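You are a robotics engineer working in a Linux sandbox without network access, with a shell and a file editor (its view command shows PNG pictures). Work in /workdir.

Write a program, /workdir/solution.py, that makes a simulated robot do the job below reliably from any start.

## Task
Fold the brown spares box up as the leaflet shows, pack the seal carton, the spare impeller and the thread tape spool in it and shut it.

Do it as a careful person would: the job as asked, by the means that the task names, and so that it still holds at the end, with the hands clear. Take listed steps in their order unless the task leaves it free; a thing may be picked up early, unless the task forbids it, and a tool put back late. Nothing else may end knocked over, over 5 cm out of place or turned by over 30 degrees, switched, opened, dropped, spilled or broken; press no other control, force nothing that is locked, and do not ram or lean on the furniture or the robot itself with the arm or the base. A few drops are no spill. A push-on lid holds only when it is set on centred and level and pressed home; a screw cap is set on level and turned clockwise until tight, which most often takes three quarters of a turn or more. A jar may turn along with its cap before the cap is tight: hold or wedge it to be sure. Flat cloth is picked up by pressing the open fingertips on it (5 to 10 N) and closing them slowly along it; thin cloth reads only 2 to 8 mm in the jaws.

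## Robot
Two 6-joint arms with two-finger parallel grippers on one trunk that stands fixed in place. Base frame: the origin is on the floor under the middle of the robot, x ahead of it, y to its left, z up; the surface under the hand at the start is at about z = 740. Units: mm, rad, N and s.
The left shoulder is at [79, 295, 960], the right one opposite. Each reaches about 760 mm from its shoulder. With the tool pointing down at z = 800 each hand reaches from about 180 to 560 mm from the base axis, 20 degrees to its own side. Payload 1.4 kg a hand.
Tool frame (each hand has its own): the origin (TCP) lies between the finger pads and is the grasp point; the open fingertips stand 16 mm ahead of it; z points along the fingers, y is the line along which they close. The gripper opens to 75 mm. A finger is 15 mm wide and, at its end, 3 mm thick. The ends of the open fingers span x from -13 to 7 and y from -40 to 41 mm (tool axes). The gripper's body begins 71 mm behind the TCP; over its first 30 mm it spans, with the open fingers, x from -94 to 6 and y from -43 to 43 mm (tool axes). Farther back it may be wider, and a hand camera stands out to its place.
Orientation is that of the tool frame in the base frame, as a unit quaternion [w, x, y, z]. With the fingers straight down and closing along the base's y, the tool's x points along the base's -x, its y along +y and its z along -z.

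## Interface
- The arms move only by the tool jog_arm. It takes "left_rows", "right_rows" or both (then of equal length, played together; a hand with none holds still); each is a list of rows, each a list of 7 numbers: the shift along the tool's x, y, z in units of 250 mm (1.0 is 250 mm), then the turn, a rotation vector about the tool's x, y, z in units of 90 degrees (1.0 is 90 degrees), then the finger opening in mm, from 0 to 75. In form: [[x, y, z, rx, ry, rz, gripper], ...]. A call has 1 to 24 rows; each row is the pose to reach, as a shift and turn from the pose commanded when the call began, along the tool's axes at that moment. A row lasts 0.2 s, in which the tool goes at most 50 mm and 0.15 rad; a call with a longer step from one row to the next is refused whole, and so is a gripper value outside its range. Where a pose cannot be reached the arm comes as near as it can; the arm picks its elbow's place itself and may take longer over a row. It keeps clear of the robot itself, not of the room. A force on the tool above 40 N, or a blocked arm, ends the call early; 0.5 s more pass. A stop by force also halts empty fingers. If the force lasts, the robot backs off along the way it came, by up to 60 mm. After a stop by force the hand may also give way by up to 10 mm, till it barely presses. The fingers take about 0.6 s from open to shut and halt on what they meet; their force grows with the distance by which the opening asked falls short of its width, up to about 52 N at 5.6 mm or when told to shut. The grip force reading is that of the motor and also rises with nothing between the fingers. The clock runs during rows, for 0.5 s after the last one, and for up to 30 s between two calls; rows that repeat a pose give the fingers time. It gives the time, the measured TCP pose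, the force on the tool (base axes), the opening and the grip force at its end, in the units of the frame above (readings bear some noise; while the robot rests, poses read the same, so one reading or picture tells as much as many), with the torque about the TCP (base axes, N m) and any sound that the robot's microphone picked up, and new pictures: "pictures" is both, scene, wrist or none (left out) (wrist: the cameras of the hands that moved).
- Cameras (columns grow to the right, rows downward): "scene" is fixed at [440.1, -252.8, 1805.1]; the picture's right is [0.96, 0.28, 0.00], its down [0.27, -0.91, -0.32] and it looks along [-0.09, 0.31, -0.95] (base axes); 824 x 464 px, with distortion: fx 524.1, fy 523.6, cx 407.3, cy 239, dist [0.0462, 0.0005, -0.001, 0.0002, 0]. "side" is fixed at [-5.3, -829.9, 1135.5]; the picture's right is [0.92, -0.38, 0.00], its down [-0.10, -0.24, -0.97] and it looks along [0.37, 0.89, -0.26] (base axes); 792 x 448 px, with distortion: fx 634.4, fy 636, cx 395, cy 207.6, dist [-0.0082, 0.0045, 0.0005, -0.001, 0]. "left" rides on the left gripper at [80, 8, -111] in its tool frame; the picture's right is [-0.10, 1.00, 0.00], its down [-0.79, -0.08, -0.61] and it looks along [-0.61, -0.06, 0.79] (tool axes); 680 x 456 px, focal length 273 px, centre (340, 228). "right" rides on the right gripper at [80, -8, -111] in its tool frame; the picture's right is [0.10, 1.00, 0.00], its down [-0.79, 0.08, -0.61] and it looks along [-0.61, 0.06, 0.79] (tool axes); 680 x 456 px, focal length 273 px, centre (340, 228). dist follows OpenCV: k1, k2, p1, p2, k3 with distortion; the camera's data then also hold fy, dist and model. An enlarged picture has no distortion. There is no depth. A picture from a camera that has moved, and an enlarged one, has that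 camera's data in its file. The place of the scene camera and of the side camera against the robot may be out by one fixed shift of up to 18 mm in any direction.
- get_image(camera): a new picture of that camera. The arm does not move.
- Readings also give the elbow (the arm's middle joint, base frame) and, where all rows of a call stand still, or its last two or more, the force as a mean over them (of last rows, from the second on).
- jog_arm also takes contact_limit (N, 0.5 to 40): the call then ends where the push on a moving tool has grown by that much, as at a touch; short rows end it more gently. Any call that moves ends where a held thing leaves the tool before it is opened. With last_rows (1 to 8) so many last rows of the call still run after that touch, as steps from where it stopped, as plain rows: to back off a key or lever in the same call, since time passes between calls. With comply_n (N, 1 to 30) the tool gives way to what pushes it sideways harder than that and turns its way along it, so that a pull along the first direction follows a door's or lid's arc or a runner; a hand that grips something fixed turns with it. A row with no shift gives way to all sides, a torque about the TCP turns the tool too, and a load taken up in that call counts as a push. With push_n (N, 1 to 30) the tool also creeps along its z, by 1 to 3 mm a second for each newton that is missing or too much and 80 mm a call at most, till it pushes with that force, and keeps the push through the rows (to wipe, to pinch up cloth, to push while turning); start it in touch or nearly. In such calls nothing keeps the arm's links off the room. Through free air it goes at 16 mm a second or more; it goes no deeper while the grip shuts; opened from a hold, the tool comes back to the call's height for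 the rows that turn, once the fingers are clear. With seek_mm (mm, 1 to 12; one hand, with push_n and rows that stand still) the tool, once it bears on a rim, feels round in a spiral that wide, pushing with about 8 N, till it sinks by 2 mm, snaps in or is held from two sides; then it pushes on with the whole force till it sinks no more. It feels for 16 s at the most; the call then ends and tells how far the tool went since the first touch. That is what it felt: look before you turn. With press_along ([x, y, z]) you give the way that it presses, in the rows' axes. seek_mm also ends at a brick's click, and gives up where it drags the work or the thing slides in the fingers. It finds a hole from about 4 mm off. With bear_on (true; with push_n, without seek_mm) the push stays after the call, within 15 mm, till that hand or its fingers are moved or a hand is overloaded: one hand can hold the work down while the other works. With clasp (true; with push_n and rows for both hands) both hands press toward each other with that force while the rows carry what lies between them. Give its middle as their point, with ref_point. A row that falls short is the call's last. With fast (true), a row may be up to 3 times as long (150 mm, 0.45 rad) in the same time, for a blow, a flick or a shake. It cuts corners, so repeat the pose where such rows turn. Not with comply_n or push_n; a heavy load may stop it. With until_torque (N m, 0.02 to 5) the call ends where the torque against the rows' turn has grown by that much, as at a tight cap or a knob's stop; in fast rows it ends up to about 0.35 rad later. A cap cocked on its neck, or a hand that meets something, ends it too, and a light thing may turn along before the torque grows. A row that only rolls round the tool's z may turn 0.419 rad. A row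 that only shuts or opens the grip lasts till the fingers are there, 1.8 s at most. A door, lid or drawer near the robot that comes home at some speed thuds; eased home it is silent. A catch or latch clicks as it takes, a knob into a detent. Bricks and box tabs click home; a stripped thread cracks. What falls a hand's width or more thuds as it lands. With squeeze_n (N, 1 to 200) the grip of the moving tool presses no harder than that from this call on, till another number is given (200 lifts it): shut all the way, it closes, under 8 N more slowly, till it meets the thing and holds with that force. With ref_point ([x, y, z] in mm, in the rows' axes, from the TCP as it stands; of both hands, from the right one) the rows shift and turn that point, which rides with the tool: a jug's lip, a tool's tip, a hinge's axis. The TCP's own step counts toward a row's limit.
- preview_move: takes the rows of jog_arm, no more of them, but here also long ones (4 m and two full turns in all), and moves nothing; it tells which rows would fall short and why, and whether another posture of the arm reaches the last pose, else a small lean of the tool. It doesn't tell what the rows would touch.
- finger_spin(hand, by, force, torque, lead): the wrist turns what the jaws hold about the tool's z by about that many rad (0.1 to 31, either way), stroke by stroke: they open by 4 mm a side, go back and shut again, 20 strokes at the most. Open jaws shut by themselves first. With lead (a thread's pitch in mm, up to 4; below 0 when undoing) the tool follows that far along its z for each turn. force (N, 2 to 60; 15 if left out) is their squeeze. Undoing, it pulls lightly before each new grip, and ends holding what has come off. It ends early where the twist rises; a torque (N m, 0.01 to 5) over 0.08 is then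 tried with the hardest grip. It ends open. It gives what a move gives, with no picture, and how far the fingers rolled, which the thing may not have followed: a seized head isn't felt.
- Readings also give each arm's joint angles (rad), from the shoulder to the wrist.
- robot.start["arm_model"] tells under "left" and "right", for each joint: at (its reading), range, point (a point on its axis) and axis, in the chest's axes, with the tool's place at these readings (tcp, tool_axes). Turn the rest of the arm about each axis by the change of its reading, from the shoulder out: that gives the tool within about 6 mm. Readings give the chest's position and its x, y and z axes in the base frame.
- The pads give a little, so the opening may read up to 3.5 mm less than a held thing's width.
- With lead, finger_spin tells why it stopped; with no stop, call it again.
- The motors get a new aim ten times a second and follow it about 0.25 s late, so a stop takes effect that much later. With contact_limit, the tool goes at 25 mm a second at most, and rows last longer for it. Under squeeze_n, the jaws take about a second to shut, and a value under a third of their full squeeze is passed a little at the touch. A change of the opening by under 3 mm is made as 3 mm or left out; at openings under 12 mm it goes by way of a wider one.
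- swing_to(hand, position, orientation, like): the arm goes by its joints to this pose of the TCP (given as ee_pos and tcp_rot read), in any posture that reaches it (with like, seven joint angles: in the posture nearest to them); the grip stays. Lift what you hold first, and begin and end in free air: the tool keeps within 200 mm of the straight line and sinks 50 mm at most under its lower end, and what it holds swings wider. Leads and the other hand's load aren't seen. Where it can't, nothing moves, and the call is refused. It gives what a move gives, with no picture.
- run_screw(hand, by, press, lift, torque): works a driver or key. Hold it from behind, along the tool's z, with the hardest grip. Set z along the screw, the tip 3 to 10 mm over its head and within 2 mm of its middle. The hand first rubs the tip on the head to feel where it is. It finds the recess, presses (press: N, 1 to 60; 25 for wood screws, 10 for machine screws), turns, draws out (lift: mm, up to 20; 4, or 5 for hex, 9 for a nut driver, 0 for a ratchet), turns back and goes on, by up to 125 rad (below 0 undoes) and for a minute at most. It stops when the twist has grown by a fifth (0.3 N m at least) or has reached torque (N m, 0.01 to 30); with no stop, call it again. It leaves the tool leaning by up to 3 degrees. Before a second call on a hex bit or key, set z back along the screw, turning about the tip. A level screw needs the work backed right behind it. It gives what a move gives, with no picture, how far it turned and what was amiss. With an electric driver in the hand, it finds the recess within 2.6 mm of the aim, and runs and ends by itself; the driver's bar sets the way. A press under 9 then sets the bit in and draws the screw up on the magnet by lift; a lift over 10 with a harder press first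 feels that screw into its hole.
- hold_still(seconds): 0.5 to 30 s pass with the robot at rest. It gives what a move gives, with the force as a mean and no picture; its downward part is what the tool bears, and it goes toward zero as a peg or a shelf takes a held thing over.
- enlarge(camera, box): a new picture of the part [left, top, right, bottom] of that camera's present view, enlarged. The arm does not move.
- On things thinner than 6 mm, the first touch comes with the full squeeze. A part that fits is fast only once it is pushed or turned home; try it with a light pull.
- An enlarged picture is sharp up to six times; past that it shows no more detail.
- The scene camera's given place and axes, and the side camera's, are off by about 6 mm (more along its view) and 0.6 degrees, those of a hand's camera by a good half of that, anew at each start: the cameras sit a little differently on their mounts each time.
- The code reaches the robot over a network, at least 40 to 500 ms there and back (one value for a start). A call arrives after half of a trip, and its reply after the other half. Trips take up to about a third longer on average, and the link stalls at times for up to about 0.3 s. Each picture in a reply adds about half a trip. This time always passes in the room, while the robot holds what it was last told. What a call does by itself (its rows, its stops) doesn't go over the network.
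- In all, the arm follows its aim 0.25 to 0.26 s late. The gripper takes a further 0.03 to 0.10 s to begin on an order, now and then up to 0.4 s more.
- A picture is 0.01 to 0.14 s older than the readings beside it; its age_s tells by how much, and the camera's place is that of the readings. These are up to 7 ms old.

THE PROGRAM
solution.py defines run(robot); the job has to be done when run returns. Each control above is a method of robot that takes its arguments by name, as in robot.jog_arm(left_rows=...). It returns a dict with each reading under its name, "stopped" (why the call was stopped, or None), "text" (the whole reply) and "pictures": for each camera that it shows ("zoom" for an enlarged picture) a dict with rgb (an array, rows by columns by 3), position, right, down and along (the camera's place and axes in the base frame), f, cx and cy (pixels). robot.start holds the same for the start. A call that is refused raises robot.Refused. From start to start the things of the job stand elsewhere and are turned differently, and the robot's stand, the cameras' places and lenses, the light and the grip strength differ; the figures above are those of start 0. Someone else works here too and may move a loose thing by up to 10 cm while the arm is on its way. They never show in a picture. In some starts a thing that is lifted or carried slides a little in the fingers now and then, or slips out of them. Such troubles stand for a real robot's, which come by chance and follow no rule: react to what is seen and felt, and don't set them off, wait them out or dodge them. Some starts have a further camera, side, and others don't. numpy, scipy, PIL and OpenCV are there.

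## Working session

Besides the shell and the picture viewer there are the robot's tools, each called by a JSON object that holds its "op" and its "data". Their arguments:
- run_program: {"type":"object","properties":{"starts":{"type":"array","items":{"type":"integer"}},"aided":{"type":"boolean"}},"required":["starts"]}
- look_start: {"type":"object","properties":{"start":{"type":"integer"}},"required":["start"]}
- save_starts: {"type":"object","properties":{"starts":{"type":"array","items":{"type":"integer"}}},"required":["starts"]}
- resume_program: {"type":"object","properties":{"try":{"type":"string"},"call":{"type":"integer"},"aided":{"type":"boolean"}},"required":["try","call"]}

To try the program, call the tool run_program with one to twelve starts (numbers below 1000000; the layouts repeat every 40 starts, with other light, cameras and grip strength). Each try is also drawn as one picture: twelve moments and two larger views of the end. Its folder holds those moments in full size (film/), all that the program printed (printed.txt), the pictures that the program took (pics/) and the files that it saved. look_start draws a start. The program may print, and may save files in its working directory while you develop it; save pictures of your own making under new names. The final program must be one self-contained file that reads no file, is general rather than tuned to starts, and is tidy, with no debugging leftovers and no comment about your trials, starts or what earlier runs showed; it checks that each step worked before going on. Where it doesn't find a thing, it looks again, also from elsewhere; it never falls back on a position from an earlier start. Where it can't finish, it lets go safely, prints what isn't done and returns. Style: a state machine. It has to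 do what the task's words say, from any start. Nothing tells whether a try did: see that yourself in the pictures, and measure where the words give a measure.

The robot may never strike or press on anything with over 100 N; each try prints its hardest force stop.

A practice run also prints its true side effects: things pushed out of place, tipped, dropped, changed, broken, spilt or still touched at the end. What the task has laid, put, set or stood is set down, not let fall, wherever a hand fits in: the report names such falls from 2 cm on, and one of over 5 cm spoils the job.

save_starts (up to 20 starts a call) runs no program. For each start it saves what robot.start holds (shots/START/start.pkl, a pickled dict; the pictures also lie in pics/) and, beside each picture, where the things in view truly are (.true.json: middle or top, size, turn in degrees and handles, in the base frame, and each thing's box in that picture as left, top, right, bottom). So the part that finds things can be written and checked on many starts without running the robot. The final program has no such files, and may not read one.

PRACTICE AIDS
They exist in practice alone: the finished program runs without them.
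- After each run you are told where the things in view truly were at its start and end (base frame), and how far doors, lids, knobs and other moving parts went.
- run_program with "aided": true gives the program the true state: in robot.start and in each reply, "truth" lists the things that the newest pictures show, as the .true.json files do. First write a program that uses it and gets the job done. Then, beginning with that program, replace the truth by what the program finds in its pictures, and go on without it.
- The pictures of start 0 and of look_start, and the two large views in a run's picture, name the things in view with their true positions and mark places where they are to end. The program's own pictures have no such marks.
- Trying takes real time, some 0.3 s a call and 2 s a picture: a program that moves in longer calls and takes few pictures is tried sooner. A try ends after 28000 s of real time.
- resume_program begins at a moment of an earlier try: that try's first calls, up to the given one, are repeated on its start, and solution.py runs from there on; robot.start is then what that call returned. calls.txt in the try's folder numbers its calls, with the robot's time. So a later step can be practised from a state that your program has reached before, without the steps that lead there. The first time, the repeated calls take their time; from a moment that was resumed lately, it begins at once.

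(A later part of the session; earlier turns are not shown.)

```bash
cd /workdir && sed -n 520,900p job.py
```

```text
    def carrier(self, route):
        """The farthest place of a route to which one hand can slide the box, with that hand and its hold."""
        angles = self.belief.angles()
        holding = self.clear_of_box([Grasp(name, angles, flip, lean) for name in self.standing_sides() for flip in (1, -1)
                                     for lean in (-30, -15, 0, 15, 30, 45, -45)] or holds(25))
        for goal in route[::-1]:
            path = self.path(goal)
            room = self.free(path)
            if goal is not route[0] and room.min() < min(room[0] - 5, 12):
                continue
            tried = [(hand, way, *self.joints(hand, way, path)) for hand in HANDS for way in holding]
            tried = [(way.penalty + 15 * self.failures(hand, way) - min(100 * slack.min(), 30), hand, way, q) for hand, way, q, slack in tried
                     if slack.min() > .08 and self.room(way.outline, path).min() > 13]
            for _, hand, way, q in sorted(tried, key=lambda entry: entry[0])[:12]:
                trees = self.things, cKDTree(self.resting[other(hand)])
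                if min(self.rig.clearance(hand, k, way.GAP, trees, False) for k in q[::3, 1]) > 12:
                    self.chosen = [(hand, way)]
                    return goal, hand, way
        raise Trouble('neither hand can slide the box')


# ---------------------------------------------------------------- the steps

class Carrier:
    """Picks the parts up from the bench and sets them down on it."""

    ABOVE = 55

    def __init__(self, rig, scout, planner):
        self.rig, self.scout, self.planner = rig, scout, planner

    def note(self, *args, **options):
        pass

    def trees(self, hand, part):
        """All that a hand has to keep clear of while it handles a part."""
        R, t = self.rig.belief.box()
        things = [points for name, points in self.rig.obstacles.items() if name != part.name]
        return cKDTree(np.vstack([panel_points(self.rig.belief.angles()) @ R.T + t, *things])), cKDTree(self.planner.resting[other(hand)])

    def worth(self, hand, poses, gap, trees):
        """How easily a hand gets to these poses; 0 if it does not."""
        q, slack = self.rig.arms[hand].chain.inverse(*map(np.array, zip(*poses)), self.rig.belief.offsets(hand))
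        room = slack.min() > .03 and min(self.rig.clearance(hand, k, gap, trees, False) for k in q)
        return (min(100 * slack.min(), 25) + 1.5 * min(room, 20)) * (room > 6)

    def takes(self, hand, part, place, leans, trees, crosswise=False):
        """The ways in which a hand can take a part at a place, the best first."""
        takes = [Take(direction, lean) for lean in leans for direction in range(0, 360, 15 if part.is_round else 90 if crosswise else 180)]
        worth = [self.worth(hand, [take.pose(place), take.pose(place, self.ABOVE)], 75, trees) for take in takes]
        order = np.argsort([.3 * abs(take.lean) - w for take, w in zip(takes, worth)])
        return [takes[i] for i in order if worth[i]]

    def confirm(self, hand, part):
        """Looks from the hand whether the part still lies where it was."""
        before = part.place
        if part not in self.scout.spot_parts(self.rig.glance(hand)):
            self.scout.put_down(part, None)
            raise Trouble(f'the {part.name} is not where it was')
        if np.linalg.norm((part.place - before) * [1, 1, 50]) > 25:
            raise Trouble(f'the {part.name} has been moved')

    def pick(self, hand, part, take):
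        rig, arm = self.rig, self.rig.arms[hand]
        rig.park(other(hand))
        rig.travel(hand, *take.pose(part.place, self.ABOVE), 75)
        self.confirm(hand, part)
        place = part.place
        tip, R = take.pose(place)
        rig.move(hand, dict(tip=tip + 32 * Z, R=R), dict(tip=tip + 1 * Z, step=8))
        rig.settle(hand, 1.5)
        rig.move(hand, dict(grip=0, rows=7), squeeze_n=rig.PART_SQUEEZE)
        self.note(' picked', part.name, place[:2], take.direction, take.lean, hand=hand, truth=True)
        self.scout.put_down(part, None)
        if not -9 < arm.gap - np.ptp(part.corners @ heading(take.direction + 90)) < 4:
            raise Trouble(f'the {part.name} is not between the fingers')
        arm.load = (part.points(place) - tip) @ R + TIP * Z
        rig.move(hand, dict(tip=tip + 34 * Z, step=10))
        self.still_holds(hand, part)

    def still_holds(self, hand, part):
        if self.rig.arms[hand].gap < 25:
            raise Trouble(f'the {part.name} has slipped out of the fingers')

    def release(self, hand, gap, up):
        arm = self.rig.arms[hand]
        arm.grip, arm.load = arm.gap, None
        self.rig.move(hand, dict(grip=gap), dict(rows=3), squeeze_n=200)
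        self.rig.move(hand, dict(tip=self.rig.tip(hand)[0] + up * Z, step=10))

    def set_down(self, hand, part, take, place):
        self.rig.travel(hand, *take.pose(place, 34), 0)
        self.still_holds(hand, part)
        self.rig.move(hand, dict(tip=take.pose(place, 8)[0], step=10), dict(tip=take.pose(place, -1)[0], step=3))
        self.release(hand, 75, self.ABOVE)
        self.scout.put_down(part, place)
        self.confirm(hand, part)

    def move_aside(self, part):
        """Lays a part far to the right, where it is out of the way and handy to pack; False if no hand can take it."""
        (x0, y0), (x1, y1) = self.scout.bench
        spots = np.mgrid[y0 + 60:y1 - 60:25, x0 + 55:x1 - 55:25].reshape(2, -1).T[:, ::-1]
        for hand in HANDS[::-1]:
            trees, foot = self.trees(hand, part), self.rig.arms[hand].chain.foot
            takes = self.takes(hand, part, part.place, (-25, -12, 0, 15, 25, 35, 44), trees, True)
            for spot in spots[trees[0].query(np.insert(spots, 2, BENCH, axis=1))[0] > 75] if takes else ():
                for take, swerve in product(takes[:4], (0, 45, -45, 90, -90)):
                    place = np.array([*spot, np.arctan2(*(foot[:2] - spot)[::-1]) + rad(swerve - take.direction)])
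                    if all(self.worth(hand, [t.pose(place), t.pose(place, self.ABOVE)], 75, trees) > 42
                           for t in (take, Take(take.direction * part.is_round, 15))):
                        self.note('aside', hand, part.name, place[:2])
                        self.pick(hand, part, take)
                        self.set_down(hand, part, take, place)
                        return True
        return False

    def pull(self, part):
        """Draws a part that lies too far off nearer under the shut fingertips."""
        rig, hand = self.rig, self.scout.nearer_hand(part.points(part.place).mean(0))
        trees, home = self.trees(hand, part), unit([*rig.arms[hand].chain.foot[:2] - part.place[:2], 0])

        def poses(R):
            tip = np.array([*part.place[:2], BENCH + part.height]) + (15 if part.height < 20 else 4) * home
            return [(tip + 35 * Z + 20 * home, R), (tip, R), (tip + 80 * home, R), (tip + 80 * home + 50 * Z, R)]

        turns = [upright(home, lean) @ turn(Z, rad(roll)) for lean in (48, 54, 60) for roll in (-90, -65, 65, 90)]
        worth = [self.worth(hand, poses(R), 0, trees) for R in turns]
        if not max(worth):
            raise Trouble(f'the {part.name} is out of reach')
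        R = turns[np.argmax(worth)]
        rig.park(other(hand))
        rig.travel(hand, *poses(R)[0], 75)
        self.confirm(hand, part)
        _, on, nearer, off = (tip for tip, _ in poses(R))
        rig.move(hand, dict(tip=on + 14 * Z, grip=0, rows=5))
        rig.settle(hand, 2)
        rig.move(hand, dict(tip=on - 1.5 * Z, step=3), dict(force=-4 * Z, rows=2), dict(tip=nearer, force=1.5 * home - 4 * Z, step=6),
                 dict(force=0 * Z, rows=2), dict(tip=off, step=10), dict(grip=75, rows=3))
        self.note(' pulled', part.name, hand=hand, truth=True)
        self.scout.put_down(part, None)
        self.scout.spot_parts(rig.glance(hand))

    def clear_away(self):
        """Moves aside that part which lies most in the way; False if there is none left."""
        loose = [part for part in self.scout.parts if part.place is not None and part.spot is None and not part.moved_aside]
        for part in sorted(loose, key=lambda part: np.linalg.norm(part.place[:2] - (400, 50))):
            part.moved_aside = True
            if self.move_aside(part):
                return True
        return False


class Folder:
    """The steps that are done on the box."""

    def __init__(self, rig, scout):
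        self.rig, self.belief, self.scout, self.planner = rig, rig.belief, scout, Planner(rig, scout)
        self.carrier = Carrier(rig, scout, self.planner)
        self.outcomes = ()

    def note(self, *args, **options):
        pass

    def leg(self, pose, **options):
        R, t = self.belief.box()
        return dict(tip=R @ pose[0] + t, R=R @ pose[1], **options)

    def local(self, point):
        R, t = self.belief.box()
        return (point - t) @ R

    def miss(self, hand, pose):
        """How far the fingertips are from a pose, in the box frame."""
        return self.local(self.rig.tip(hand)[0]) - pose[0]

    def insist(self, hand, pose, direction):
        """Pushes harder along a direction of the box frame while a crease holds the fingertips back; gives by how much."""
        force, extra = self.rig.arms[hand].force, 0
        for _ in range(4):
            short = -self.miss(hand, pose) @ direction
            if short < 1.5 or extra > 3.5:
                break
            extra = min(extra + .3 + .2 * short, 4)
            self.rig.move(hand, dict(force=force + extra * self.belief.box()[0] @ direction, rows=2), dict())
        return extra

    def approach(self, hand, pose, grip):
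        """Goes to a pose by the box and looks at it from there."""
        self.rig.travel(hand, **self.leg(pose), grip=grip)
        before = self.belief.x[Belief.BOX].copy()
        self.check(hand)
        if np.linalg.norm(self.planner.change(before, self.belief.x[Belief.BOX]) * Planner.LEVER) > 22:
            raise Trouble('the box has been moved')

    def check(self, hand, guesses=({},)):
        found = self.belief.explain([self.rig.glance(hand)], guesses)
        if not found:
            raise Trouble('the box does not look as expected')
        return found

    def has_card(self, hand):
        return 1 < self.rig.arms[hand].gap < 5

    def prepare(self, ways, holding=()):
        """Chooses how to do a step, having first slid the box to where it can be done."""
        planner, self.outcomes, self.planner.chosen = self.planner, (), []
        wanted, ways, holding = len(holding), planner.clear_of_box(ways), planner.clear_of_box(holding)
        if not ways or wanted and not holding:
            raise Trouble('the box leaves the hand no room')
        planner.pair(ways, holding)
        for count in range(10):
            self.scout.spot_parts(self.rig.overview())
            planner.map_room()
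            choice = planner.at(self.belief.x[Belief.BOX], ways, holding, .07 if count else .12)
            if choice:
                self.note('plan', choice[0], choice[1].label, choice[2] and choice[2].label)
                self.rig.park(other(choice[0]))
                self.outcomes = choice[1].outcomes
                planner.chosen = [(hand, way) for hand, way in zip((choice[0], other(choice[0])), choice[1:]) if way]
                return choice
            route = planner.station(ways, holding, .22) or planner.station(ways, holding, .14)
            if not route and self.carrier.clear_away():
                continue
            route = route or planner.station(ways, holding, .09)
            if route:
                self.slide(*planner.carrier(route))
            elif planner.failed:
                planner.failed = []
            else:
                break
        raise Trouble('there is no place at which the hands reach the box')

    def slide(self, goal, hand, way):
        """Slides the box over the bench: by a standing side, or under two fingertips while it is flat."""
        rig, by_side = self.rig, isinstance(way, Grasp)
        self.note('slide', hand, way.label, goal[:2], deg(goal[2]))
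        self.rig.park(other(hand))
        if by_side:
            self.approach(hand, way.pose(40), way.GAP)
            way.angles = self.belief.angles()
            rig.move(hand, self.leg(way.pose(), step=10), dict(grip=0, rows=5))
            if not self.has_card(hand):
                raise Trouble('the side is not between the fingers')
        else:
            self.hold(hand, way, 5)
        rows, path = [], self.planner.path(goal)
        force = 0 * Z if by_side else 2 * unit([*(path[-1] - path[0])[:2], 0]) - 5 * Z
        for place in path[1:]:
            self.belief.x[Belief.BOX] = place
            rows += rig.line(hand, **self.leg(way.pose()), force=force)
        rig.play(hand, rows)
        if by_side:
            rig.move(hand, dict(rows=2), dict(grip=30, rows=4), self.leg(way.pose(45)), dict(grip=75, rows=2))
        else:
            rig.move(hand, dict(rows=2), dict(force=-2 * Z, rows=4))
            self.let_go(hand, way)
        self.measure(hand)

    def hold(self, hand, way, press=12):
        self.approach(hand, way.pose(30), way.GAP)
        self.rig.move(hand, self.leg(way.pose(6)), self.leg(way.pose(-2), step=3))
        self.rig.move(hand, self.leg(way.pose(), force=-press * Z))

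    def let_go(self, hand, way):
        self.rig.move(hand, dict(force=0 * Z), self.leg(way.pose(30)))

    def measure(self, hand, spread=8, otherwise=(), **expected):
        """Looks how far the creases stand after a step that may also have nudged the box."""
        self.belief.expect(spread, **expected)
        self.belief.box_nudged()
        found = self.check(hand, [{}, *otherwise])
        self.note(' seen', {n: f'{self.belief.angles()[n]:.0f}+-{self.belief.spread(n):.1f}' for n in expected}, f'fit {found:.2f}', truth=True)

    def pinch(self, hand, way):
        """Lifts the edge of a flat panel so that it stays off the bench."""
        rig, arm, width, tilt = self.rig, self.rig.arms[hand], way.width, -4
        middle = width + 5 - 37.5

        def tilting_moment():
            moment = arm.moment - np.cross(TIP * arm.pose[1][:, 2] / 1000, arm.felt)
            return -moment @ self.belief.box()[0] @ way.axis

        def rolled(tilt):
            pose = way.pose(middle - gap / 2, 3, tilt, -gap / 2)
            return self.leg(pose, force=-7 / max(np.hypot(*pose[1][:2, 2]), .44) * Z, point=-way.outer * gap / 2 * Y)

        self.approach(hand, way.pose(middle, 30, tilt), 75)
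        rig.move(hand, self.leg(way.pose(middle, 8, tilt)), self.leg(way.pose(middle, -1.5, tilt), step=3))
        rig.move(hand, self.leg(way.pose(middle, 1, tilt), force=-16 * Z))
        for count in range(16):     # until both fingertips bear
            outer_bears = tilting_moment() <= -.3
            if count and not outer_bears:
                break
            tilt += .5 if outer_bears else -2
            rig.move(hand, self.leg(way.pose(middle, 1, tilt), rows=2))
        moments = [tilting_moment()]  # dev
        tilt -= .5 * (tilting_moment() > .1)
        rig.move(hand, self.leg(way.pose(middle, 1, tilt), grip=width + 14, rows=2), dict(grip=width + 9, rows=2))
        moments += [tilting_moment()]  # dev
        rig.move(hand, dict(grip=width - 10, rows=8), squeeze_n=9 * arm.eased)      # less than makes the inner finger slide
        moments += [tilting_moment()]  # dev
        gap, middle = arm.gap, (self.local(rig.tip(hand)[0]) - way.origin) @ way.out - 2
        gaps, level = [gap], tilt  # dev
        for goal in (20, 32, Pinch.TILT):
            if arm.gap < width - 8:
                break
            rig.move(hand, *map(rolled, between(tilt, goal, 4)))
            tilt = goal
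            gaps.append(arm.gap)  # dev
        else:
            rig.dwell(6)
        self.note('pinched', way.name, level, count, round(arm.eased, 2), *moments, gaps, truth=True)
        if tilt > 20:
            rig.move(hand, *map(rolled, between(tilt, 20, 5)))
        arm.grip = arm.gap
        rig.move(hand, dict(grip=75, force=0 * Z, rows=3), self.leg(way.pose(middle - gap / 2, 25, min(tilt, 15), -37)),
                 self.leg(way.pose(5, 45, 5, -37)), squeeze_n=200)
        likely = (18, 0) if tilt > 20 else (0, 18)
        self.measure(hand, 6, [{way.name: likely[1]}], **{way.name: likely[0]})

    def scoop(self, hand, way):
        """Gets the outer finger under a lifted edge and shuts the jaws; gives how far from the crease the tips are."""
        rig, tilt, angle = self.rig, way.SCOOP, self.belief.angles()[way.name]
        edge_x, edge_w = way.width * cos(angle), way.width * sin(angle)
        depth = min((edge_w - 5) / cos(tilt), 20)
        x, w, radius = edge_x + depth * sin(tilt), edge_w - depth * cos(tilt), way.width - depth

        def outer_tip(x, w, **options):
            return self.leg(way.pose(x, w, tilt, 16), **options)

        self.approach(hand, way.pose(x + 22, edge_w + 20, tilt, 16), 32)
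        rig.move(hand, outer_tip(x + 10, w + 4, step=8), outer_tip(x + 6, w, step=4))
        rig.settle(hand, 1.5)
        rig.move(hand, outer_tip(x - 1, w, step=3))
        rig.settle(hand)
        rig.move(hand, dict(grip=4, rows=4), dict(), squeeze_n=10)
        rig.move(hand, self.leg(way.polar(radius - 1, 90 + tilt), step=4), dict(grip=0), dict(rows=2), squeeze_n=200)
        return radius

    def swing(self, hand, way):
        """Takes a lifted panel by its faces and bends it so far that it stays nearly upright."""
        rig, radius = self.rig, self.scoop(hand, way)
        top = way.top if way.width - radius > 10 else 75       # a shallow hold only serves to raise the edge further
        angle, held = 90 + way.SCOOP, self.has_card(hand)
        if held:
            rig.move(hand, *[self.leg(way.polar(radius, a), force=-np.interp(a, [100, 130], [3, 6]) * Z)
                             for a in between(angle, top, 4)])
            rig.dwell(12 if top > 120 else 5)
            self.note(' held', way.width - radius, hand=hand, truth=True)
            angle = max(springs_back_to(top), angle)
            rig.move(hand, *[self.leg(way.polar(radius, a), force=0 * Z) for a in between(top, angle, 4)])
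        rig.move(hand, dict(grip=24, rows=4), self.leg(way.polar(way.width + 15, angle)), self.leg(way.viewing(), grip=75))
        if held and way.name in 'LR' and top == way.FULL:      # the ears have rubbed on the walls beside them
            self.belief.expect(4, **{way.name + ear: -11 for ear in 'FB'})
        self.measure(hand, 6, [{way.name: a} for a in (0, 20, 40, 62)], **{way.name: springs_back_to(top) if held else 20})
        return held and top == way.top

    def lift_edge(self, hand, way):
        for _ in range(6):
            if way.width * sin(self.belief.angles()[way.name]) > 12.5:
                return
            self.pinch(hand, way)
        raise Trouble(f'the edge of panel {way.name} does not come up')

    def stand(self, names):
        """Stands up whichever of these panels is handiest; the first side may only be raised enough to turn the box by."""
        angles, tops = self.belief.angles(), [Swing.FULL] + [Swing.PART] * (not self.planner.standing_sides())
        hand, way, _ = self.prepare([(Swing if angles[name] > 17 else Stand)(name, side, lean, top) for name in names
                                     for side in (1, -1) for lean in (-12, 0, 12, 25, 35)
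                                     for top in ([Swing.FLAP] if name == 'flap' else tops)])
        for _ in range(3):
            self.lift_edge(hand, way)
            if self.swing(hand, way):
                return

    def lift_inner_wall(self):
        hand, way, _ = self.prepare([Pinch('I', side, lean) for side in (1, -1) for lean in (-12, 0, 12, 25, 35)])
        self.lift_edge(hand, way)

    def turn_an_ear(self, names):
        angles = self.belief.angles()
```

```bash
cd /workdir && sed -n 900,1300p job.py
```

```text
        angles = self.belief.angles()
        spots = [150, 205] + ([-85, -150] if angles['I'] < 5 else [100])
        hand, way, hold = self.prepare([EarTurn(name, angles, flip, lean) for name in names for flip in (1, -1)
                                        for lean in (-12, 0, 12)], holds(*spots))
        self.rig.park(hand)
        self.hold(other(hand), hold)
        self.turn_ear(hand, way)
        self.let_go(other(hand), hold)

    def turn_ear(self, hand, way):
        rig, side = self.rig, way.name[0]
        self.approach(hand, way.first(40), 62)
        way.angles = self.belief.angles()
        start, rest = way.start(), springs_back_to(way.TOP)
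        rig.move(hand, self.leg(way.first(), step=10), dict(grip=0, rows=7))
        rig.move(hand, self.leg(way.at(start), rows=2), *[self.leg(way.at(a)) for a in between(start, way.TOP, 5)])
        self.rig.dwell(12)
        self.note(' turned', hand=hand, truth=True)
        blocked = np.linalg.norm(self.miss(hand, way.at(way.TOP))) > 6
        rig.move(hand, *[self.leg(way.at(a)) for a in between(way.TOP, rest, 5)])
        rig.move(hand, dict(grip=24, rows=4), self.leg(way.at(rest, 40)), dict(grip=75, rows=2))
        self.measure(hand, 3, **{way.name: rest - 15 * blocked, side: way.SIDE})
        if blocked:
            self.planner.note_failure()

    def raise_wall(self, hand, way):
        rig, radius, inward = self.rig, self.scoop(hand, way.inner), self.belief.box()[0] @ Y
        if not self.has_card(hand):
            raise Trouble('the inner wall is not between the fingers')
        rig.move(hand, *[self.leg(way.by_inner_wall(*k[:2], radius), force=k[2] * inward - k[3] * Z) for k in filled_in(way.RISE, 5)])
        self.note(' rise', hand=hand, truth=True)
        extra = self.insist(hand, way.by_inner_wall(*way.RISE[-1, :2], radius), Y)
        rig.dwell(7)
        self.note(' risen', extra, hand=hand, truth=True)
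        rig.move(hand, dict(force=0 * Z, rows=3), *[self.leg(way.by_inner_wall(wall, 20, radius)) for wall in between(85, way.RAISED, 6)])
        rig.move(hand, dict(grip=30, rows=4), self.leg(way.by_inner_wall(way.RAISED, 20, 72), step=12),
                 self.leg(way.deep(way.RAISED, way.FLAT, 80), grip=75, rows=3))
        self.belief.expect(1.5, T=2)
        self.measure(hand, 5, F=way.RAISED, I=26)

    def break_top(self, hand, way):
        """With the jaws nearly in line with the wall, their depth does not hang on how the creases stand."""
        rig, wall, Rb = self.rig, np.clip(self.belief.angles()['F'], 45, 58), self.belief.box()[0]
        self.approach(hand, way.deep(wall, way.FLAT, 80), 75)
        rig.move(hand, self.leg(way.deep(wall, way.FLAT), step=10))
        rig.settle(hand)
        rig.move(hand, dict(grip=4, rows=8), dict(rows=2), dict(grip=0), dict(rows=2))
        self.note(' deep', self.miss(hand, way.deep(wall, way.FLAT)), hand=hand, truth=True)

        def legs(*path):
            return [self.leg(way.deep(w, t), force=push * Rb @ (sin(w) * way.out - cos(w) * Z)) for w, t, push in filled_in(path, 10)]

        rig.move(hand, *legs((wall, way.FLAT, 2), ((wall + way.LOW) / 2, 55, 6), (way.LOW, way.TOP, 6)))
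        rig.dwell(10)
        self.note(' top', hand=hand, truth=True)
        rig.move(hand, *legs((way.LOW, way.TOP, 6), (*way.AGAIN, -2)))
        rig.dwell(3)
        self.note(' again', hand=hand, truth=True)
        rig.move(hand, *legs((*way.AGAIN, -2), (45, 58, 0)), dict(grip=36, rows=4), self.leg(way.deep(45, 62, 80)), dict(grip=75, rows=2))
        self.measure(hand, F=42, T=50, I=22)

    def tuck(self, hand, way):
        """Rolls the inner wall over and squeezes it against the front wall until its tabs click into their slots."""
        rig, self.rig.clicks = self.rig, 0
        self.approach(hand, way.behind(self.belief.angles()['F'], 10, 60), 75)
        wall, inward = self.belief.angles()['F'], self.belief.box()[0] @ Y
        rig.move(hand, self.leg(way.behind(wall, 10), step=10))
        rig.settle(hand, 2)
        rig.move(hand, self.leg(way.behind(wall), step=4), *[
            self.leg(way.behind(a), force=min(1 + (a - wall) / 10, way.TUCK[0, 3]) * inward) for a in between(wall, 90, 5)])
        stiff = 1 + self.insist(hand, way.behind(90), Y) / way.TUCK[0, 3]
        self.note(' up', stiff, self.miss(hand, way.behind(90)), hand=hand, truth=True)
        for stage in zip(way.TUCK, way.TUCK[1:]):
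            rig.move(hand, *[self.leg(way.astride(*k[:3]), grip=k[2], force=stiff * (k[3] * inward - k[4] * Z)) for k in filled_in(stage, 6)])
        self.note(' roll', self.miss(hand, way.astride(*way.TUCK[-1, :3])), hand=hand, truth=True)
        self.clamp(hand, way)

    def clamp(self, hand, way):
        """Squeezes the inner wall over its slots. The jaws then take a light hold; pressed down, they slip and drag the tabs in."""
        rig = self.rig
        rig.move(hand, self.leg(way.astride(9, 0, 12), grip=12, force=0 * Z, rows=10), dict(rows=2))
        self.note(' clamp', hand=hand, truth=True)
        for squeeze in (12, 18):
            if rig.clicks:
                break
            rig.move(hand, dict(grip=15, rows=3), self.leg(way.astride(16, 0, 12), rows=3), squeeze_n=200)
            rig.move(hand, dict(grip=0, rows=7), squeeze_n=squeeze)
            for push in (16, 22, 26, 29, 32):
                if not rig.clicks:
                    rig.move(hand, dict(force=-push * Z), dict(rows=4))
            self.note(' drag', squeeze, rig.arms[hand].force[2], hand=hand, truth=True)
            rig.move(hand, dict(force=0 * Z))
        rig.move(hand, self.leg(way.pose(-3.5, 12, 0), grip=40 if rig.clicks else 75, rows=5), self.leg(way.pose(-3.5, 80, 0), step=10),
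                 dict(grip=75, rows=2), squeeze_n=200)
        self.measure(hand, 1 if rig.clicks else 8, way.outcomes[-5:], **way.LOCKED)

    def roll(self):
        hand, way, hold = self.prepare([Roll(side, lean) for side in (1, -1) for lean in (0, 10)], holds(100, 150))
        self.rig.park(hand)
        self.hold(other(hand), hold)
        if self.belief.angles()['T'] < 35 and self.belief.angles()['F'] < 12:
            self.raise_wall(hand, way)
        if self.belief.angles()['T'] < 35 and self.belief.angles()['F'] > 12:
            self.break_top(hand, way)
        if self.belief.angles()['T'] > 35 and self.belief.angles()['F'] < 75:
            self.tuck(hand, way)
        if self.belief.angles()['F'] > 75 and not self.rig.clicks:
            self.approach(hand, way.pose(-3.5, 80, 0), 75)
            self.rig.move(hand, self.leg(way.pose(-3.5, 9, 0), grip=36, step=10))
            self.clamp(hand, way)
        self.let_go(other(hand), hold)

    def grasp_wall(self, hand, way):
        self.approach(hand, way.pose(45), way.GAP)
        self.rig.move(hand, self.leg(way.pose(), step=10), dict(grip=0, rows=5))
        if not 6 < self.rig.arms[hand].gap < 14:
            raise Trouble('the front wall is not between the fingers')
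        self.rig.move(hand, self.leg(way.pose(), force=-5 * Z))

    def release_wall(self, hand, way):
        self.rig.move(hand, dict(force=0 * Z), dict(grip=26, rows=4), self.leg(way.pose(32), step=12))

    def lift_lid(self):
        rig, angles = self.rig, self.belief.angles()
        hand, way, hold = self.prepare([Lift(name, angles, flip, lean) for name in ('LW', 'RW') for flip in (1, -1)
                                        for lean in (-35, -20, 0, 20, 35)], wall_grasps())
        self.rig.park(hand)
        self.grasp_wall(other(hand), hold)
        self.approach(hand, way.pose(40), way.GAP)
        way.angles, rest = self.belief.angles(), springs_back_to(way.TOP)
        rig.move(hand, self.leg(way.pose(), step=10), dict(grip=0, rows=5))
        if not self.has_card(hand):
            raise Trouble('the wing is not between the fingers')
        rig.move(hand, *[self.leg(way.pose(B=a, lid=0)) for a in between(way.angles['B'], way.TOP, 4)])
        self.rig.dwell(10)
        self.note(' lifted', hand=hand, truth=True)
        rig.move(hand, *[self.leg(way.pose(B=a, lid=0)) for a in between(way.TOP, rest, 4)])
        rig.move(hand, dict(grip=24, rows=4), self.leg(way.pose(40, B=rest)), dict(grip=75, rows=2))
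        self.release_wall(other(hand), hold)
        self.measure(hand, B=rest, lid=0)

    def push_lid(self, hand, way, path):
        """Gives how far the fingertips end from where they should, in the box frame."""
        Rb = self.belief.box()[0]
        for a, b in zip(path, path[1:]):
            steps = np.linspace(a, b, int(np.abs(np.subtract(b, a) / [5, 5, 5, 7]).max()) + 2)[1:]
            self.rig.move(hand, *[self.leg(way.at(*k), grip=k[3], force=Rb @ way.push(*k), point=way.rear * k[3] / 2 * Y) for k in steps])
            self.note(' lid', b, self.miss(hand, way.at(*b)), hand=hand, truth=True)
        return self.miss(hand, way.at(*path[-1]))

    def push_lid_upright(self):
        """One hand holds the front wall while the other pushes the back wall and the lid up against the ears."""
        rig, angles = self.rig, self.belief.angles()
        hand, way, hold = self.prepare([Shut(angles, side, lean, u) for side in (1, -1) for u in (-25, 0, 25) for lean in (-12, 0, 12, 25)], wall_grasps())
        rig.park(hand)
        self.grasp_wall(other(hand), hold)
        self.approach(hand, way.at(*way.start, 70), 75)
        angles = self.belief.angles()
        start = np.array([angles['B'], angles['lid'], -35, 75])
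        rig.move(hand, self.leg(way.at(*start - [3, 0, 0, 0]), step=10))
        self.push_lid(hand, way, [start, *way.RAISE[1:]])
        rig.dwell(5)
        return hand, way, hold

    def raise_back_wall(self):
        hand, way, hold = self.push_lid_upright()
        rest = (44, 0, -35, 75)
        self.push_lid(hand, way, [*way.RAISE[:0:-1], rest])
        self.rig.move(hand, self.leg(way.at(*rest, 70), force=0 * Z, step=10))
        self.release_wall(other(hand), hold)
        self.measure(hand, B=48, lid=0)

    def pack(self, part):
        rig, scout, carrier = self.rig, self.scout, self.carrier

        def takes(hand, lean):
            return carrier.takes(hand, part, part.place, [lean], carrier.trees(hand, part))

        others = cKDTree(np.vstack([[0, 0, 1e3]] + [p.points(p.spot) - BENCH * Z for p in scout.parts if p.spot is not None]))
        hands = {lean: [hand for hand in HANDS if takes(hand, lean)] for lean in (0, 15, 24)}
        ways = [Put(part, direction, lean, hands[lean], others) for lean in hands if hands[lean]
                for direction in range(0, 360, 15 if part.is_round else 180)]
        ways = [way for way in ways if way.fits]
        if not ways:
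            return carrier.move_aside(part) or carrier.pull(part)
        hand, way, _ = self.prepare(ways)
        place, take = part.place, next(iter(takes(hand, way.take.lean)), None)
        if take is None:
            return None
        carrier.pick(hand, part, take)
        try:
            self.approach(hand, way.pose(way.ABOVE), 0)
        except Trouble:
            carrier.set_down(hand, part, take, place)
            raise
        carrier.still_holds(hand, part)
        rig.move(hand, self.leg(way.pose(way.ABOVE - 6)), self.leg(way.pose(30), step=8))
        rig.settle(hand)
        rig.move(hand, self.leg(way.pose(5), step=6), self.leg(way.pose(4, way.final), step=3))
        rig.settle(hand, 2)
        rig.move(hand, self.leg(way.pose(-1, way.final), step=3))
        self.note(' put', part.name, way.final, hand=hand, truth=True)
        carrier.release(hand, way.gap, way.ABOVE)
        rig.move(hand, dict(grip=75, rows=2))
        R, t = self.belief.box()
        scout.put_down(part, (R @ way.final + t) * [1, 1, 0] + self.belief.x[Belief.BOX][2] * Z, way.final)
        if part not in scout.spot_parts(rig.glance(hand)):
            scout.put_down(part, None)
        self.note(' packed', part.name, part.spot, truth=True)

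    def shut(self):
        rig = self.rig
        hand, way, hold = self.push_lid_upright()
        path = way.CLOSE.copy()
        too_high = self.push_lid(hand, way, path[:4])[2]        # then the jaws lie nearer to the crease and have to shut further
        path[4:7, 3] = np.clip(path[3, 3] - 1.3 * too_high - 2 * self.planner.failures(hand, way), 22, path[3, 3])
        self.push_lid(hand, way, path[3:5])
        self.release_wall(other(hand), hold)
        rig.park(other(hand))
        if self.push_lid(hand, way, path[4:7])[2] > 6:
            self.push_lid(hand, way, path[6:3:-1])
            raise Trouble('the flap does not go in')
        self.push_lid(hand, way, path[6:9])
        self.press_lid(hand, way)

    def press_lid(self, hand, way):
        """Holds the lid down for a while, so that its creases take a set."""
        rig, down = self.rig, way.CLOSE[-1]
        self.push_lid(hand, way, way.CLOSE[-2:])
        rig.move(hand, self.leg(way.at(*down), force=-8 * Z))
        rig.dwell(15)
        self.note(' pressed', hand=hand, truth=True)
        rig.move(hand, dict(force=0 * Z, rows=3), self.leg(way.at(*down, 12), step=2), self.leg(way.at(*down, 70), grip=75, step=6))
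        self.measure(hand, 3, way.outcomes[-3:-1], **way.SHUT)

    def shut_fully(self):
        hand, way, _ = self.prepare([PressShut(self.belief.angles(), side, lean, 0) for side in (1, -1) for lean in (-12, 0, 12, 25)])
        self.approach(hand, way.at(*way.CLOSE[-2], 50), 75)
        self.press_lid(hand, way)


# ---------------------------------------------------------------- the state machine

class State(Enum):
    SURVEY = 'finding the blank and the parts'
    SIDES = 'standing the sides up'
    BACK_EARS = 'turning the back ears in'
    FRONT_EARS = 'turning the front ears in'
    FRONT_WALL = 'rolling the front wall over the ears'
    WINGS = 'folding the wings and the flap'
    BACK_WALL = 'raising the back wall'
    PACK = 'packing the parts'
    SHUT = 'shutting the lid'
    RECOVER = 'letting go and looking anew'
    DONE = 'done'


class Job:
    """Each state checks whether its step is done and passes on, or else has a go at it and stays."""

    GOES = 14       # in any one state

    def __init__(self, robot):
        self.rig = Rig(robot)
        self.belief, self.scout = self.rig.belief, Scout(self.rig)
        self.folder = Folder(self.rig, self.scout)
        self.state = self.interrupted = State.SURVEY
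        self.goes = Counter()

    def run(self):
        while self.state is not State.DONE:
            self.goes[self.state] += 1
            if self.goes[self.state] > self.GOES * (2 if self.state is State.RECOVER else 1):
                return self.give_up()
            try:
                self.state = getattr(self, self.state.name.lower())()
            except (Trouble, self.rig.robot.Refused) as trouble:
                print(f'While {self.state.value}: {trouble}.')
                if self.state is not State.RECOVER:
                    self.interrupted = self.state
                    self.folder.planner.note_failure()
                self.state = State.RECOVER
        print('The box is folded, packed and shut.')

    def short_of(self, **angles):
        return [name for name, angle in angles.items() if self.belief.angles()[name] < angle]

    def survey(self):
        self.scout.survey()
        return State.SIDES

    def sides(self):
        names = self.short_of(L=83, R=83)
        if not names:
            return State.BACK_EARS
        self.folder.stand(names)
        return State.SIDES

    def back_ears(self):
        names = self.short_of(LB=76, RB=76)
        if not names:
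            return State.FRONT_EARS
        self.folder.turn_an_ear(names)
        return State.BACK_EARS

    def front_ears(self):
        names = self.short_of(LF=76, RF=76)
        if not names:
            return State.FRONT_WALL
        if len(names) == 2 and self.short_of(I=14):     # later the ears would be in the hand's way
            self.folder.lift_inner_wall()
        else:
            self.folder.turn_an_ear(names)
        return State.FRONT_EARS

    def front_wall(self):
        if self.rig.clicks and not self.short_of(F=82):
            self.belief.expect(.5, **Roll.LOCKED, L=89.7, R=89.7, LF=89.6, RF=89.6)
            return State.WINGS
        self.folder.roll()
        return State.FRONT_WALL

    def wings(self):
        names = self.short_of(LW=82, RW=82, flap=62)
        if not names:
            return State.BACK_WALL
        self.folder.stand(names)
        return State.WINGS

    def back_wall(self):
        if self.short_of(B=14):
            self.folder.lift_lid()
        elif self.short_of(B=36):
            self.folder.raise_back_wall()
        else:
            return State.PACK
        return State.BACK_WALL

    def pack(self):
        for part in self.scout.parts:
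            self.scout.locate(part)
            if part.spot is None:
                self.folder.pack(part)
                return State.PACK
        self.scout.count_packed()
        return State.PACK if any(part.spot is None for part in self.scout.parts) else State.SHUT

    def shut(self):
        if any(part.spot is None for part in self.scout.parts):
            return State.PACK
        if self.short_of(B=78, lid=74):
            self.folder.shut()
            return State.SHUT
        if self.short_of(B=83, lid=88):
            self.folder.shut_fully()
            return State.SHUT
        for hand in HANDS:
            self.rig.park(hand)
        return State.DONE

    def let_go(self):
        last = self.rig.last_moved
        for hand in (last, other(last)):
            self.rig.back_off(hand)
        for hand in (last, other(last)):
            self.rig.park(hand)

    def recover(self):
        self.let_go()
        if self.interrupted is not State.SURVEY:
            self.scout.look_round(self.folder.outcomes)
        return self.interrupted

    def give_up(self):
        with suppress(Trouble, self.rig.robot.Refused):
            self.let_go()
        steps = list(State)[:-2]
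        first = steps.index(self.interrupted if self.state is State.RECOVER else self.state)
        print('Not done:', '; '.join(state.value for state in steps[first:]))


def run(robot):
    Job(robot).run()
```

```bash
cd /workdir && sed -n '/^class Arm/,/^class View/p;/^class Rig/,$p' core.py
```

```text
class Arm:
    """What one arm was last told and what it reads."""

    def __init__(self, start, hand):
        self.hand, self.chain = hand, Chain(start, hand)
        self.sense = np.zeros(6)        # the way in which each joint last moved
        self.trim = np.zeros(6)         # what it was found to stay short of its command, beyond its friction
        self.eased = 1                  # the share of the force asked for that its joints bear
        self.load = None                # points on the part that it carries, in the tool frame
        self.read(start)
        self.rest()

    def read(self, reply):
        self.q = np.array(reply[self.hand + '_joint angles'])[JOINTS]
        self.pose = np.array(reply[self.hand + '_ee_pos']), from_quat(reply[self.hand + '_tcp_rot'])
        self.gap = reply[self.hand + '_finger_gap']
        self.squeeze = reply[self.hand + '_gripper_force']
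        self.felt = np.array(reply[self.hand + '_wrist_force'])
        self.moment = np.array(reply[self.hand + '_moment'])

    def rest(self):
        """The command is about the pose that was read, as at the start and after a stop."""
        self.command, self.exact, self.grip = self.pose, False, self.gap if self.load is None else 0
        self.aim, self.force = None, np.zeros(3)

    def bend(self, q, force, at):
        """What the links turn beyond their motors, and what the motors give way to the force."""
        gravity, load = self.chain.torques(q, force, at)
        return FLEX * (gravity - [0, 8, -5, -1, 0, 0] - load) - BACKLASH * self.sense, load / STIFFNESS


# ---------------------------------------------------------------- pictures

class View:
class Rig:
    """Both arms, moved in true coordinates, and the cameras."""

    REST = {'left': (np.array([250, 450, 960.]), upright(-X)), 'right': (np.array([250, -480, 960.]), upright(-X))}
    PART_SQUEEZE = 20
    MOST_GIVE = .13     # rad by which a joint may be held back before the arm counts as blocked

    def __init__(self, robot):
        self.robot, self.belief = robot, Belief()
        self.arms = {hand: Arm(robot.start, hand) for hand in HANDS}
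        self.reply = robot.start
        self.obstacles, self.clicks, self.last_moved = {}, 0, HANDS[0]

    def take(self, reply):
        self.reply = reply
        self.clicks += reply['text'].partition('heard:')[2].count('click')
        for arm in self.arms.values():
            arm.read(reply)

    def joints(self, hand):
        """The true joint angles."""
        arm = self.arms[hand]
        return arm.q + self.belief.offsets(hand) + arm.bend(arm.q, arm.force, arm.pose[0])[0]

    def tip(self, hand):
        return self.arms[hand].chain.tip(self.joints(hand))

    def aim(self, hand):
        """The true joint angles that the arm was last sent to."""
        arm = self.arms[hand]
        return self.joints(hand) if arm.aim is None else arm.aim + self.belief.offsets(hand)

    def view(self, picture, camera):
        view = View(picture, camera)
        if camera in HANDS:
            arm = self.arms[camera]
            view.chain, view.q = arm.chain, self.joints(camera) - self.belief.offsets(camera)
            view.mount, view.mount_axes = arm.pose[1].T @ (view.place - arm.pose[0]), view.axes @ arm.pose[1]
            eye = view.mount + self.belief.x[Belief.MOUNT[camera]][:3], view.mount_axes
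            finger = np.array([(6, 0, 16), (6, 3, 16), (-5, 0, 16), (-47, 0, -27), (-95, 0, -47), (8, 11, -15),
                               (9, 26, -53), (9, 0, -58), (-95, 26, -54), (9, 24, -66)]) + arm.gap / 2 * Y
            for points in (finger, finger * [1, -1, 1], shell([-95, -45, -100], [10, 45, -54], 200)):
                view.hide_hull(points, *eye)
            if arm.load is not None:
                view.hide_hull(arm.load, *eye)
        for hand, arm in self.arms.items():
            if hand != camera:
                view.hide(arm.chain.surface(self.joints(hand), arm.gap, LINKS), *self.belief.camera(view), 14)
        return view

    def glance(self, hand):
        """A picture from a hand's camera."""
        view = self.view(self.robot.get_image(camera=hand)['pictures'][hand], hand)
        if self.arms[hand].gap > 74:
            self.belief.see_fingers(view)
        self.belief.renew(Belief.PLAY[hand], 0, [.002, .003, .003, .004, .004, .004])
        return view

    def overview(self):
        return self.view(self.robot.get_image(camera='scene')['pictures']['scene'], 'scene')

    def row(self, hand, q, grip, force, at):
        """The command that brings the links to q while the point `at` pushes with `force`."""
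        arm = self.arms[hand]
        aim = q - self.belief.offsets(hand)
        if arm.aim is not None:
            arm.sense = np.clip(arm.sense + (aim - arm.aim) / .003, -1, 1)
        arm.aim, arm.force, arm.grip = aim, force, grip
        arm.eased = min(1, self.MOST_GIVE / (np.abs(arm.bend(q, force, at)[1]).max() + 1e-9))
        beyond, give = arm.bend(q, force * arm.eased, at)
        return (*arm.chain.links(aim - beyond + give + FRICTION * arm.sense + arm.trim)[:2], grip)

    def line(self, hand, tip=None, R=None, grip=None, force=None, step=20, rows=1, point=(0, 0, 0)):
        """Rows along a straight line; what is left out stays. `point` is the one that pushes, from the tips in the tool's axes."""
        arm, q = self.arms[hand], self.aim(hand)
        (tip0, R0), grip0, force0 = arm.chain.tip(q), arm.grip, arm.force
        shift = np.zeros(3) if tip is None else tip - tip0
        spin = np.zeros(3) if R is None else log_rot(R @ R0.T)
        more = np.zeros(3) if force is None else force - force0
        wider = 0 if grip is None else grip - grip0
        count = int(np.ceil(max(rows, np.linalg.norm(shift) / step, np.linalg.norm(spin) / .09, np.linalg.norm(more) / 4)))
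        out = []
        for s in np.arange(1, count + 1) / count:
            t, Rs = tip0 + s * shift, exp_rot(s * spin) @ R0
            q = arm.chain.solve(t, Rs)
            if q is None:
                raise Trouble(f'the {hand} hand cannot reach {t.round()}')
            out.append(self.row(hand, q, grip0 + s * wider, force0 + s * more, t + Rs @ point))
        return out

    def play(self, hand, rows, **options):
        """Sends rows to an arm, in steps and calls that are not too long."""
        arm, steps, self.last_moved = self.arms[hand], [], hand
        for (p0, R0, *_), (p, R, grip) in zip([arm.command] + rows, rows):
            spin = log_rot(R @ R0.T)
            count = int(max(np.linalg.norm(p - p0) / 45, np.linalg.norm(spin) / .135)) + 1
            steps += [(p0 + s * (p - p0), exp_rot(s * spin) @ R0, grip) for s in np.arange(1, count + 1) / count]
        while steps:
            (p0, R0), part = arm.command, steps[:24]
            self.take(self.robot.jog_arm(**options, **{hand + '_rows': [
                [*map(float, R0.T @ (p - p0) / 250), *map(float, log_rot(R0.T @ R) / rad(90)), float(np.clip(grip, 0, 75))]
                for p, R, grip in part]}))
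            arm.command, steps = part[-1][:2], steps[24:]
            stop = self.reply['stopped'] or ('out of reach' if 'out of reach' in self.reply['text'] else '')
            if not stop:
                continue
            second = self.arms[other(hand)]     # a stop sets the commands of both arms to their poses
            wanted, arm.command, second.command = second.command, arm.pose, second.pose
            arm.exact = second.exact = False
            if 'left the tool' not in stop:     # which is also said of card that shifts between the fingers
                arm.rest()
                second.rest()
                raise Trouble(f'a move was stopped: {stop}')
            if second.force.any():
                self.play(second.hand, [(*wanted, second.grip)] * 2)
            row = re.search(r'row (\d+)', stop)
            steps = part[min(int(row.group(1)) if row else 24, len(part) - 1):] + steps

    def move(self, hand, *legs, **options):
        """Plays straight legs, each a dict of line()'s arguments."""
        self.play(hand, [row for leg in legs for row in self.line(hand, **leg)], **options)

    def make_exact(self, hand):
        """Rows count from the last command, which a stop leaves in doubt; a swing on the spot sets it anew."""
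        arm = self.arms[hand]
        place, R = arm.command
        with suppress(self.robot.Refused):
            self.take(self.robot.swing_to(hand=hand, position=place.tolist(), like=self.reply[hand + '_joint angles'],
                                          orientation=np.roll(Rotation.from_matrix(R).as_quat(), 1).tolist()))
            arm.exact = not self.reply['stopped']

    def settle(self, hand, tolerance=1.0):
        """Makes up for the joints' friction until a hand in free air is where it was sent."""
        arm, q = self.arms[hand], self.aim(hand)
        tip, _ = arm.chain.tip(q)
        _, _, points, axes = arm.chain.links(q)
        levers = np.linalg.norm(np.cross(axes, tip - points), axis=1)
        for _ in range(6):
            if np.linalg.norm(self.tip(hand)[0] - tip) < tolerance:
                break
            error = q - self.joints(hand)
            error[np.abs(error) * levers < .35 * tolerance] = 0
            sense = np.where(error, np.sign(error), arm.sense)
            arm.trim = np.clip(arm.trim + error - .15 * FRICTION * (sense - arm.sense), -.025, .025)
            arm.sense = sense
            self.play(hand, [self.row(hand, q, arm.grip, arm.force, tip)] * 2)

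    def surroundings(self, hand):
        """Trees of all that a hand has to keep clear of: the things, and the other arm."""
        arm, (R, t) = self.arms[other(hand)], self.belief.box()
        return (cKDTree(np.vstack([panel_points(self.belief.angles()) @ R.T + t, *self.obstacles.values()])),
                cKDTree(arm.chain.surface(self.aim(other(hand)), arm.gap, KEPT_CLEAR)))

    def clearance(self, hand, q, gap, trees, bench=True):
        arm = self.arms[hand]
        points, wider = (arm.chain.surface(q, gap, radii) for radii in (LINKS[:3], KEPT_CLEAR))
        if arm.load is not None:
            p, R = arm.chain.links(q)[:2]
            points = np.vstack([points, arm.load @ R.T + p])
        room = [tree.query(p, distance_upper_bound=40)[0].min() for tree, p in zip(trees, (points, wider))]
        return min(*room, trunk_distance(points).min(), points[:, 2].min() - BENCH if bench else 40, 40)

    def travel(self, hand, tip, R, grip):
        """Takes a hand through free air to a pose."""
        arm = self.arms[hand]
        if not arm.exact:
            self.make_exact(hand)
        start, goal = self.aim(hand), arm.chain.solve(tip, R)
        if goal is None:
            raise Trouble(f'the {hand} hand cannot reach {tip.round()}')
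        trees, gap, arm.trim = self.surroundings(hand), max(grip, arm.gap), np.zeros(6)
        ends = [(arm.chain.tip(q)[0], self.clearance(hand, q, gap, trees)) for q in (start, goal)]

        def steps(a, b, size):
            return np.linspace(a, b, int(np.abs(b - a).max() / size) + 2)[1:]

        def free(a, b, margin):
            for q in steps(a, b, .05):
                here = arm.chain.tip(q)[0]
                wanted = min([margin] + [room - 2 + margin / 150 * np.linalg.norm(here - end) for end, room in ends])
                if self.clearance(hand, q, gap, trees) < wanted:
                    return False
            return True

        def raised(q, by):
            t, Rq = arm.chain.tip(q)
            for way in (Z, unit(Z - Rq[:, 2]), -Rq[:, 2]):
                up = arm.chain.solve(t + by * way, Rq)
                if up is not None:
                    return up
            return q - by / 400 * np.array([0, 1, 0, 0, 0, 0])

        routes = [[]] + [[raised(start, a), raised(goal, b)] for a, b in ((40, 40), (90, 40), (40, 90), (100, 100), (170, 170))]
        random = np.random.default_rng(0)
        routes += [[r[0], raised((r[0] + r[1]) / 2, 60) + random.normal(0, .25, 6), r[1]] for r in routes[1:] * 8]
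        for margin, via in [(25, via) for via in routes[:14]] + [(margin, via) for margin in (16, 9) for via in routes]:
            route = [start] + [np.clip(q, arm.chain.low + .03, arm.chain.high - .03) for q in via] + [goal]
            if all(free(a, b, margin) for a, b in zip(route, route[1:])):
                path = [q for a, b in zip(route, route[1:]) for q in steps(a, b, .055)]
                return self.play(hand, [self.row(hand, q, grip, np.zeros(3), tip) for q in path + [goal]],
                                 squeeze_n=200 if arm.load is None else self.PART_SQUEEZE)
        raise Trouble(f'the {hand} hand finds no free way to {tip.round()}')

    def park(self, hand):
        tip, R = self.REST[hand]
        if np.linalg.norm(self.tip(hand)[0] - tip) > 40:
            self.travel(hand, tip, R, 75)

    def dwell(self, seconds):
        self.take(self.robot.hold_still(seconds=seconds))

    def back_off(self, hand):
        """Sets down what a hand carries, lets go and draws the fingers out."""
        arm = self.arms[hand]
        if arm.load is not None and arm.gap > 15:
            with suppress(Trouble):
                self.move(hand, dict(tip=self.tip(hand)[0] * [1, 1, 0] + (BENCH + 5) * Z, step=5), contact_limit=8)
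        arm.load, arm.aim = None, None
        tip, R = self.tip(hand)
        if tip[2] > BENCH + 200:
            return
        with suppress(Trouble):
            self.move(hand, dict(force=0 * Z, rows=2), dict(grip=min(arm.gap + (26 if arm.gap < 36 else 10), 75), rows=4), squeeze_n=200)
        away = unit((tip - self.tip(other(hand))[0]) * [1, 1, 0])
        for aside, way in product((0, .4, 1), (-R[:, 2], unit(Z - R[:, 2]), Z)):
            if arm.chain.solve(tip + 60 * (way + aside * away), R) is not None:
                with suppress(Trouble):
                    return self.move(hand, dict(tip=tip + 60 * (way + aside * away), step=8))
```

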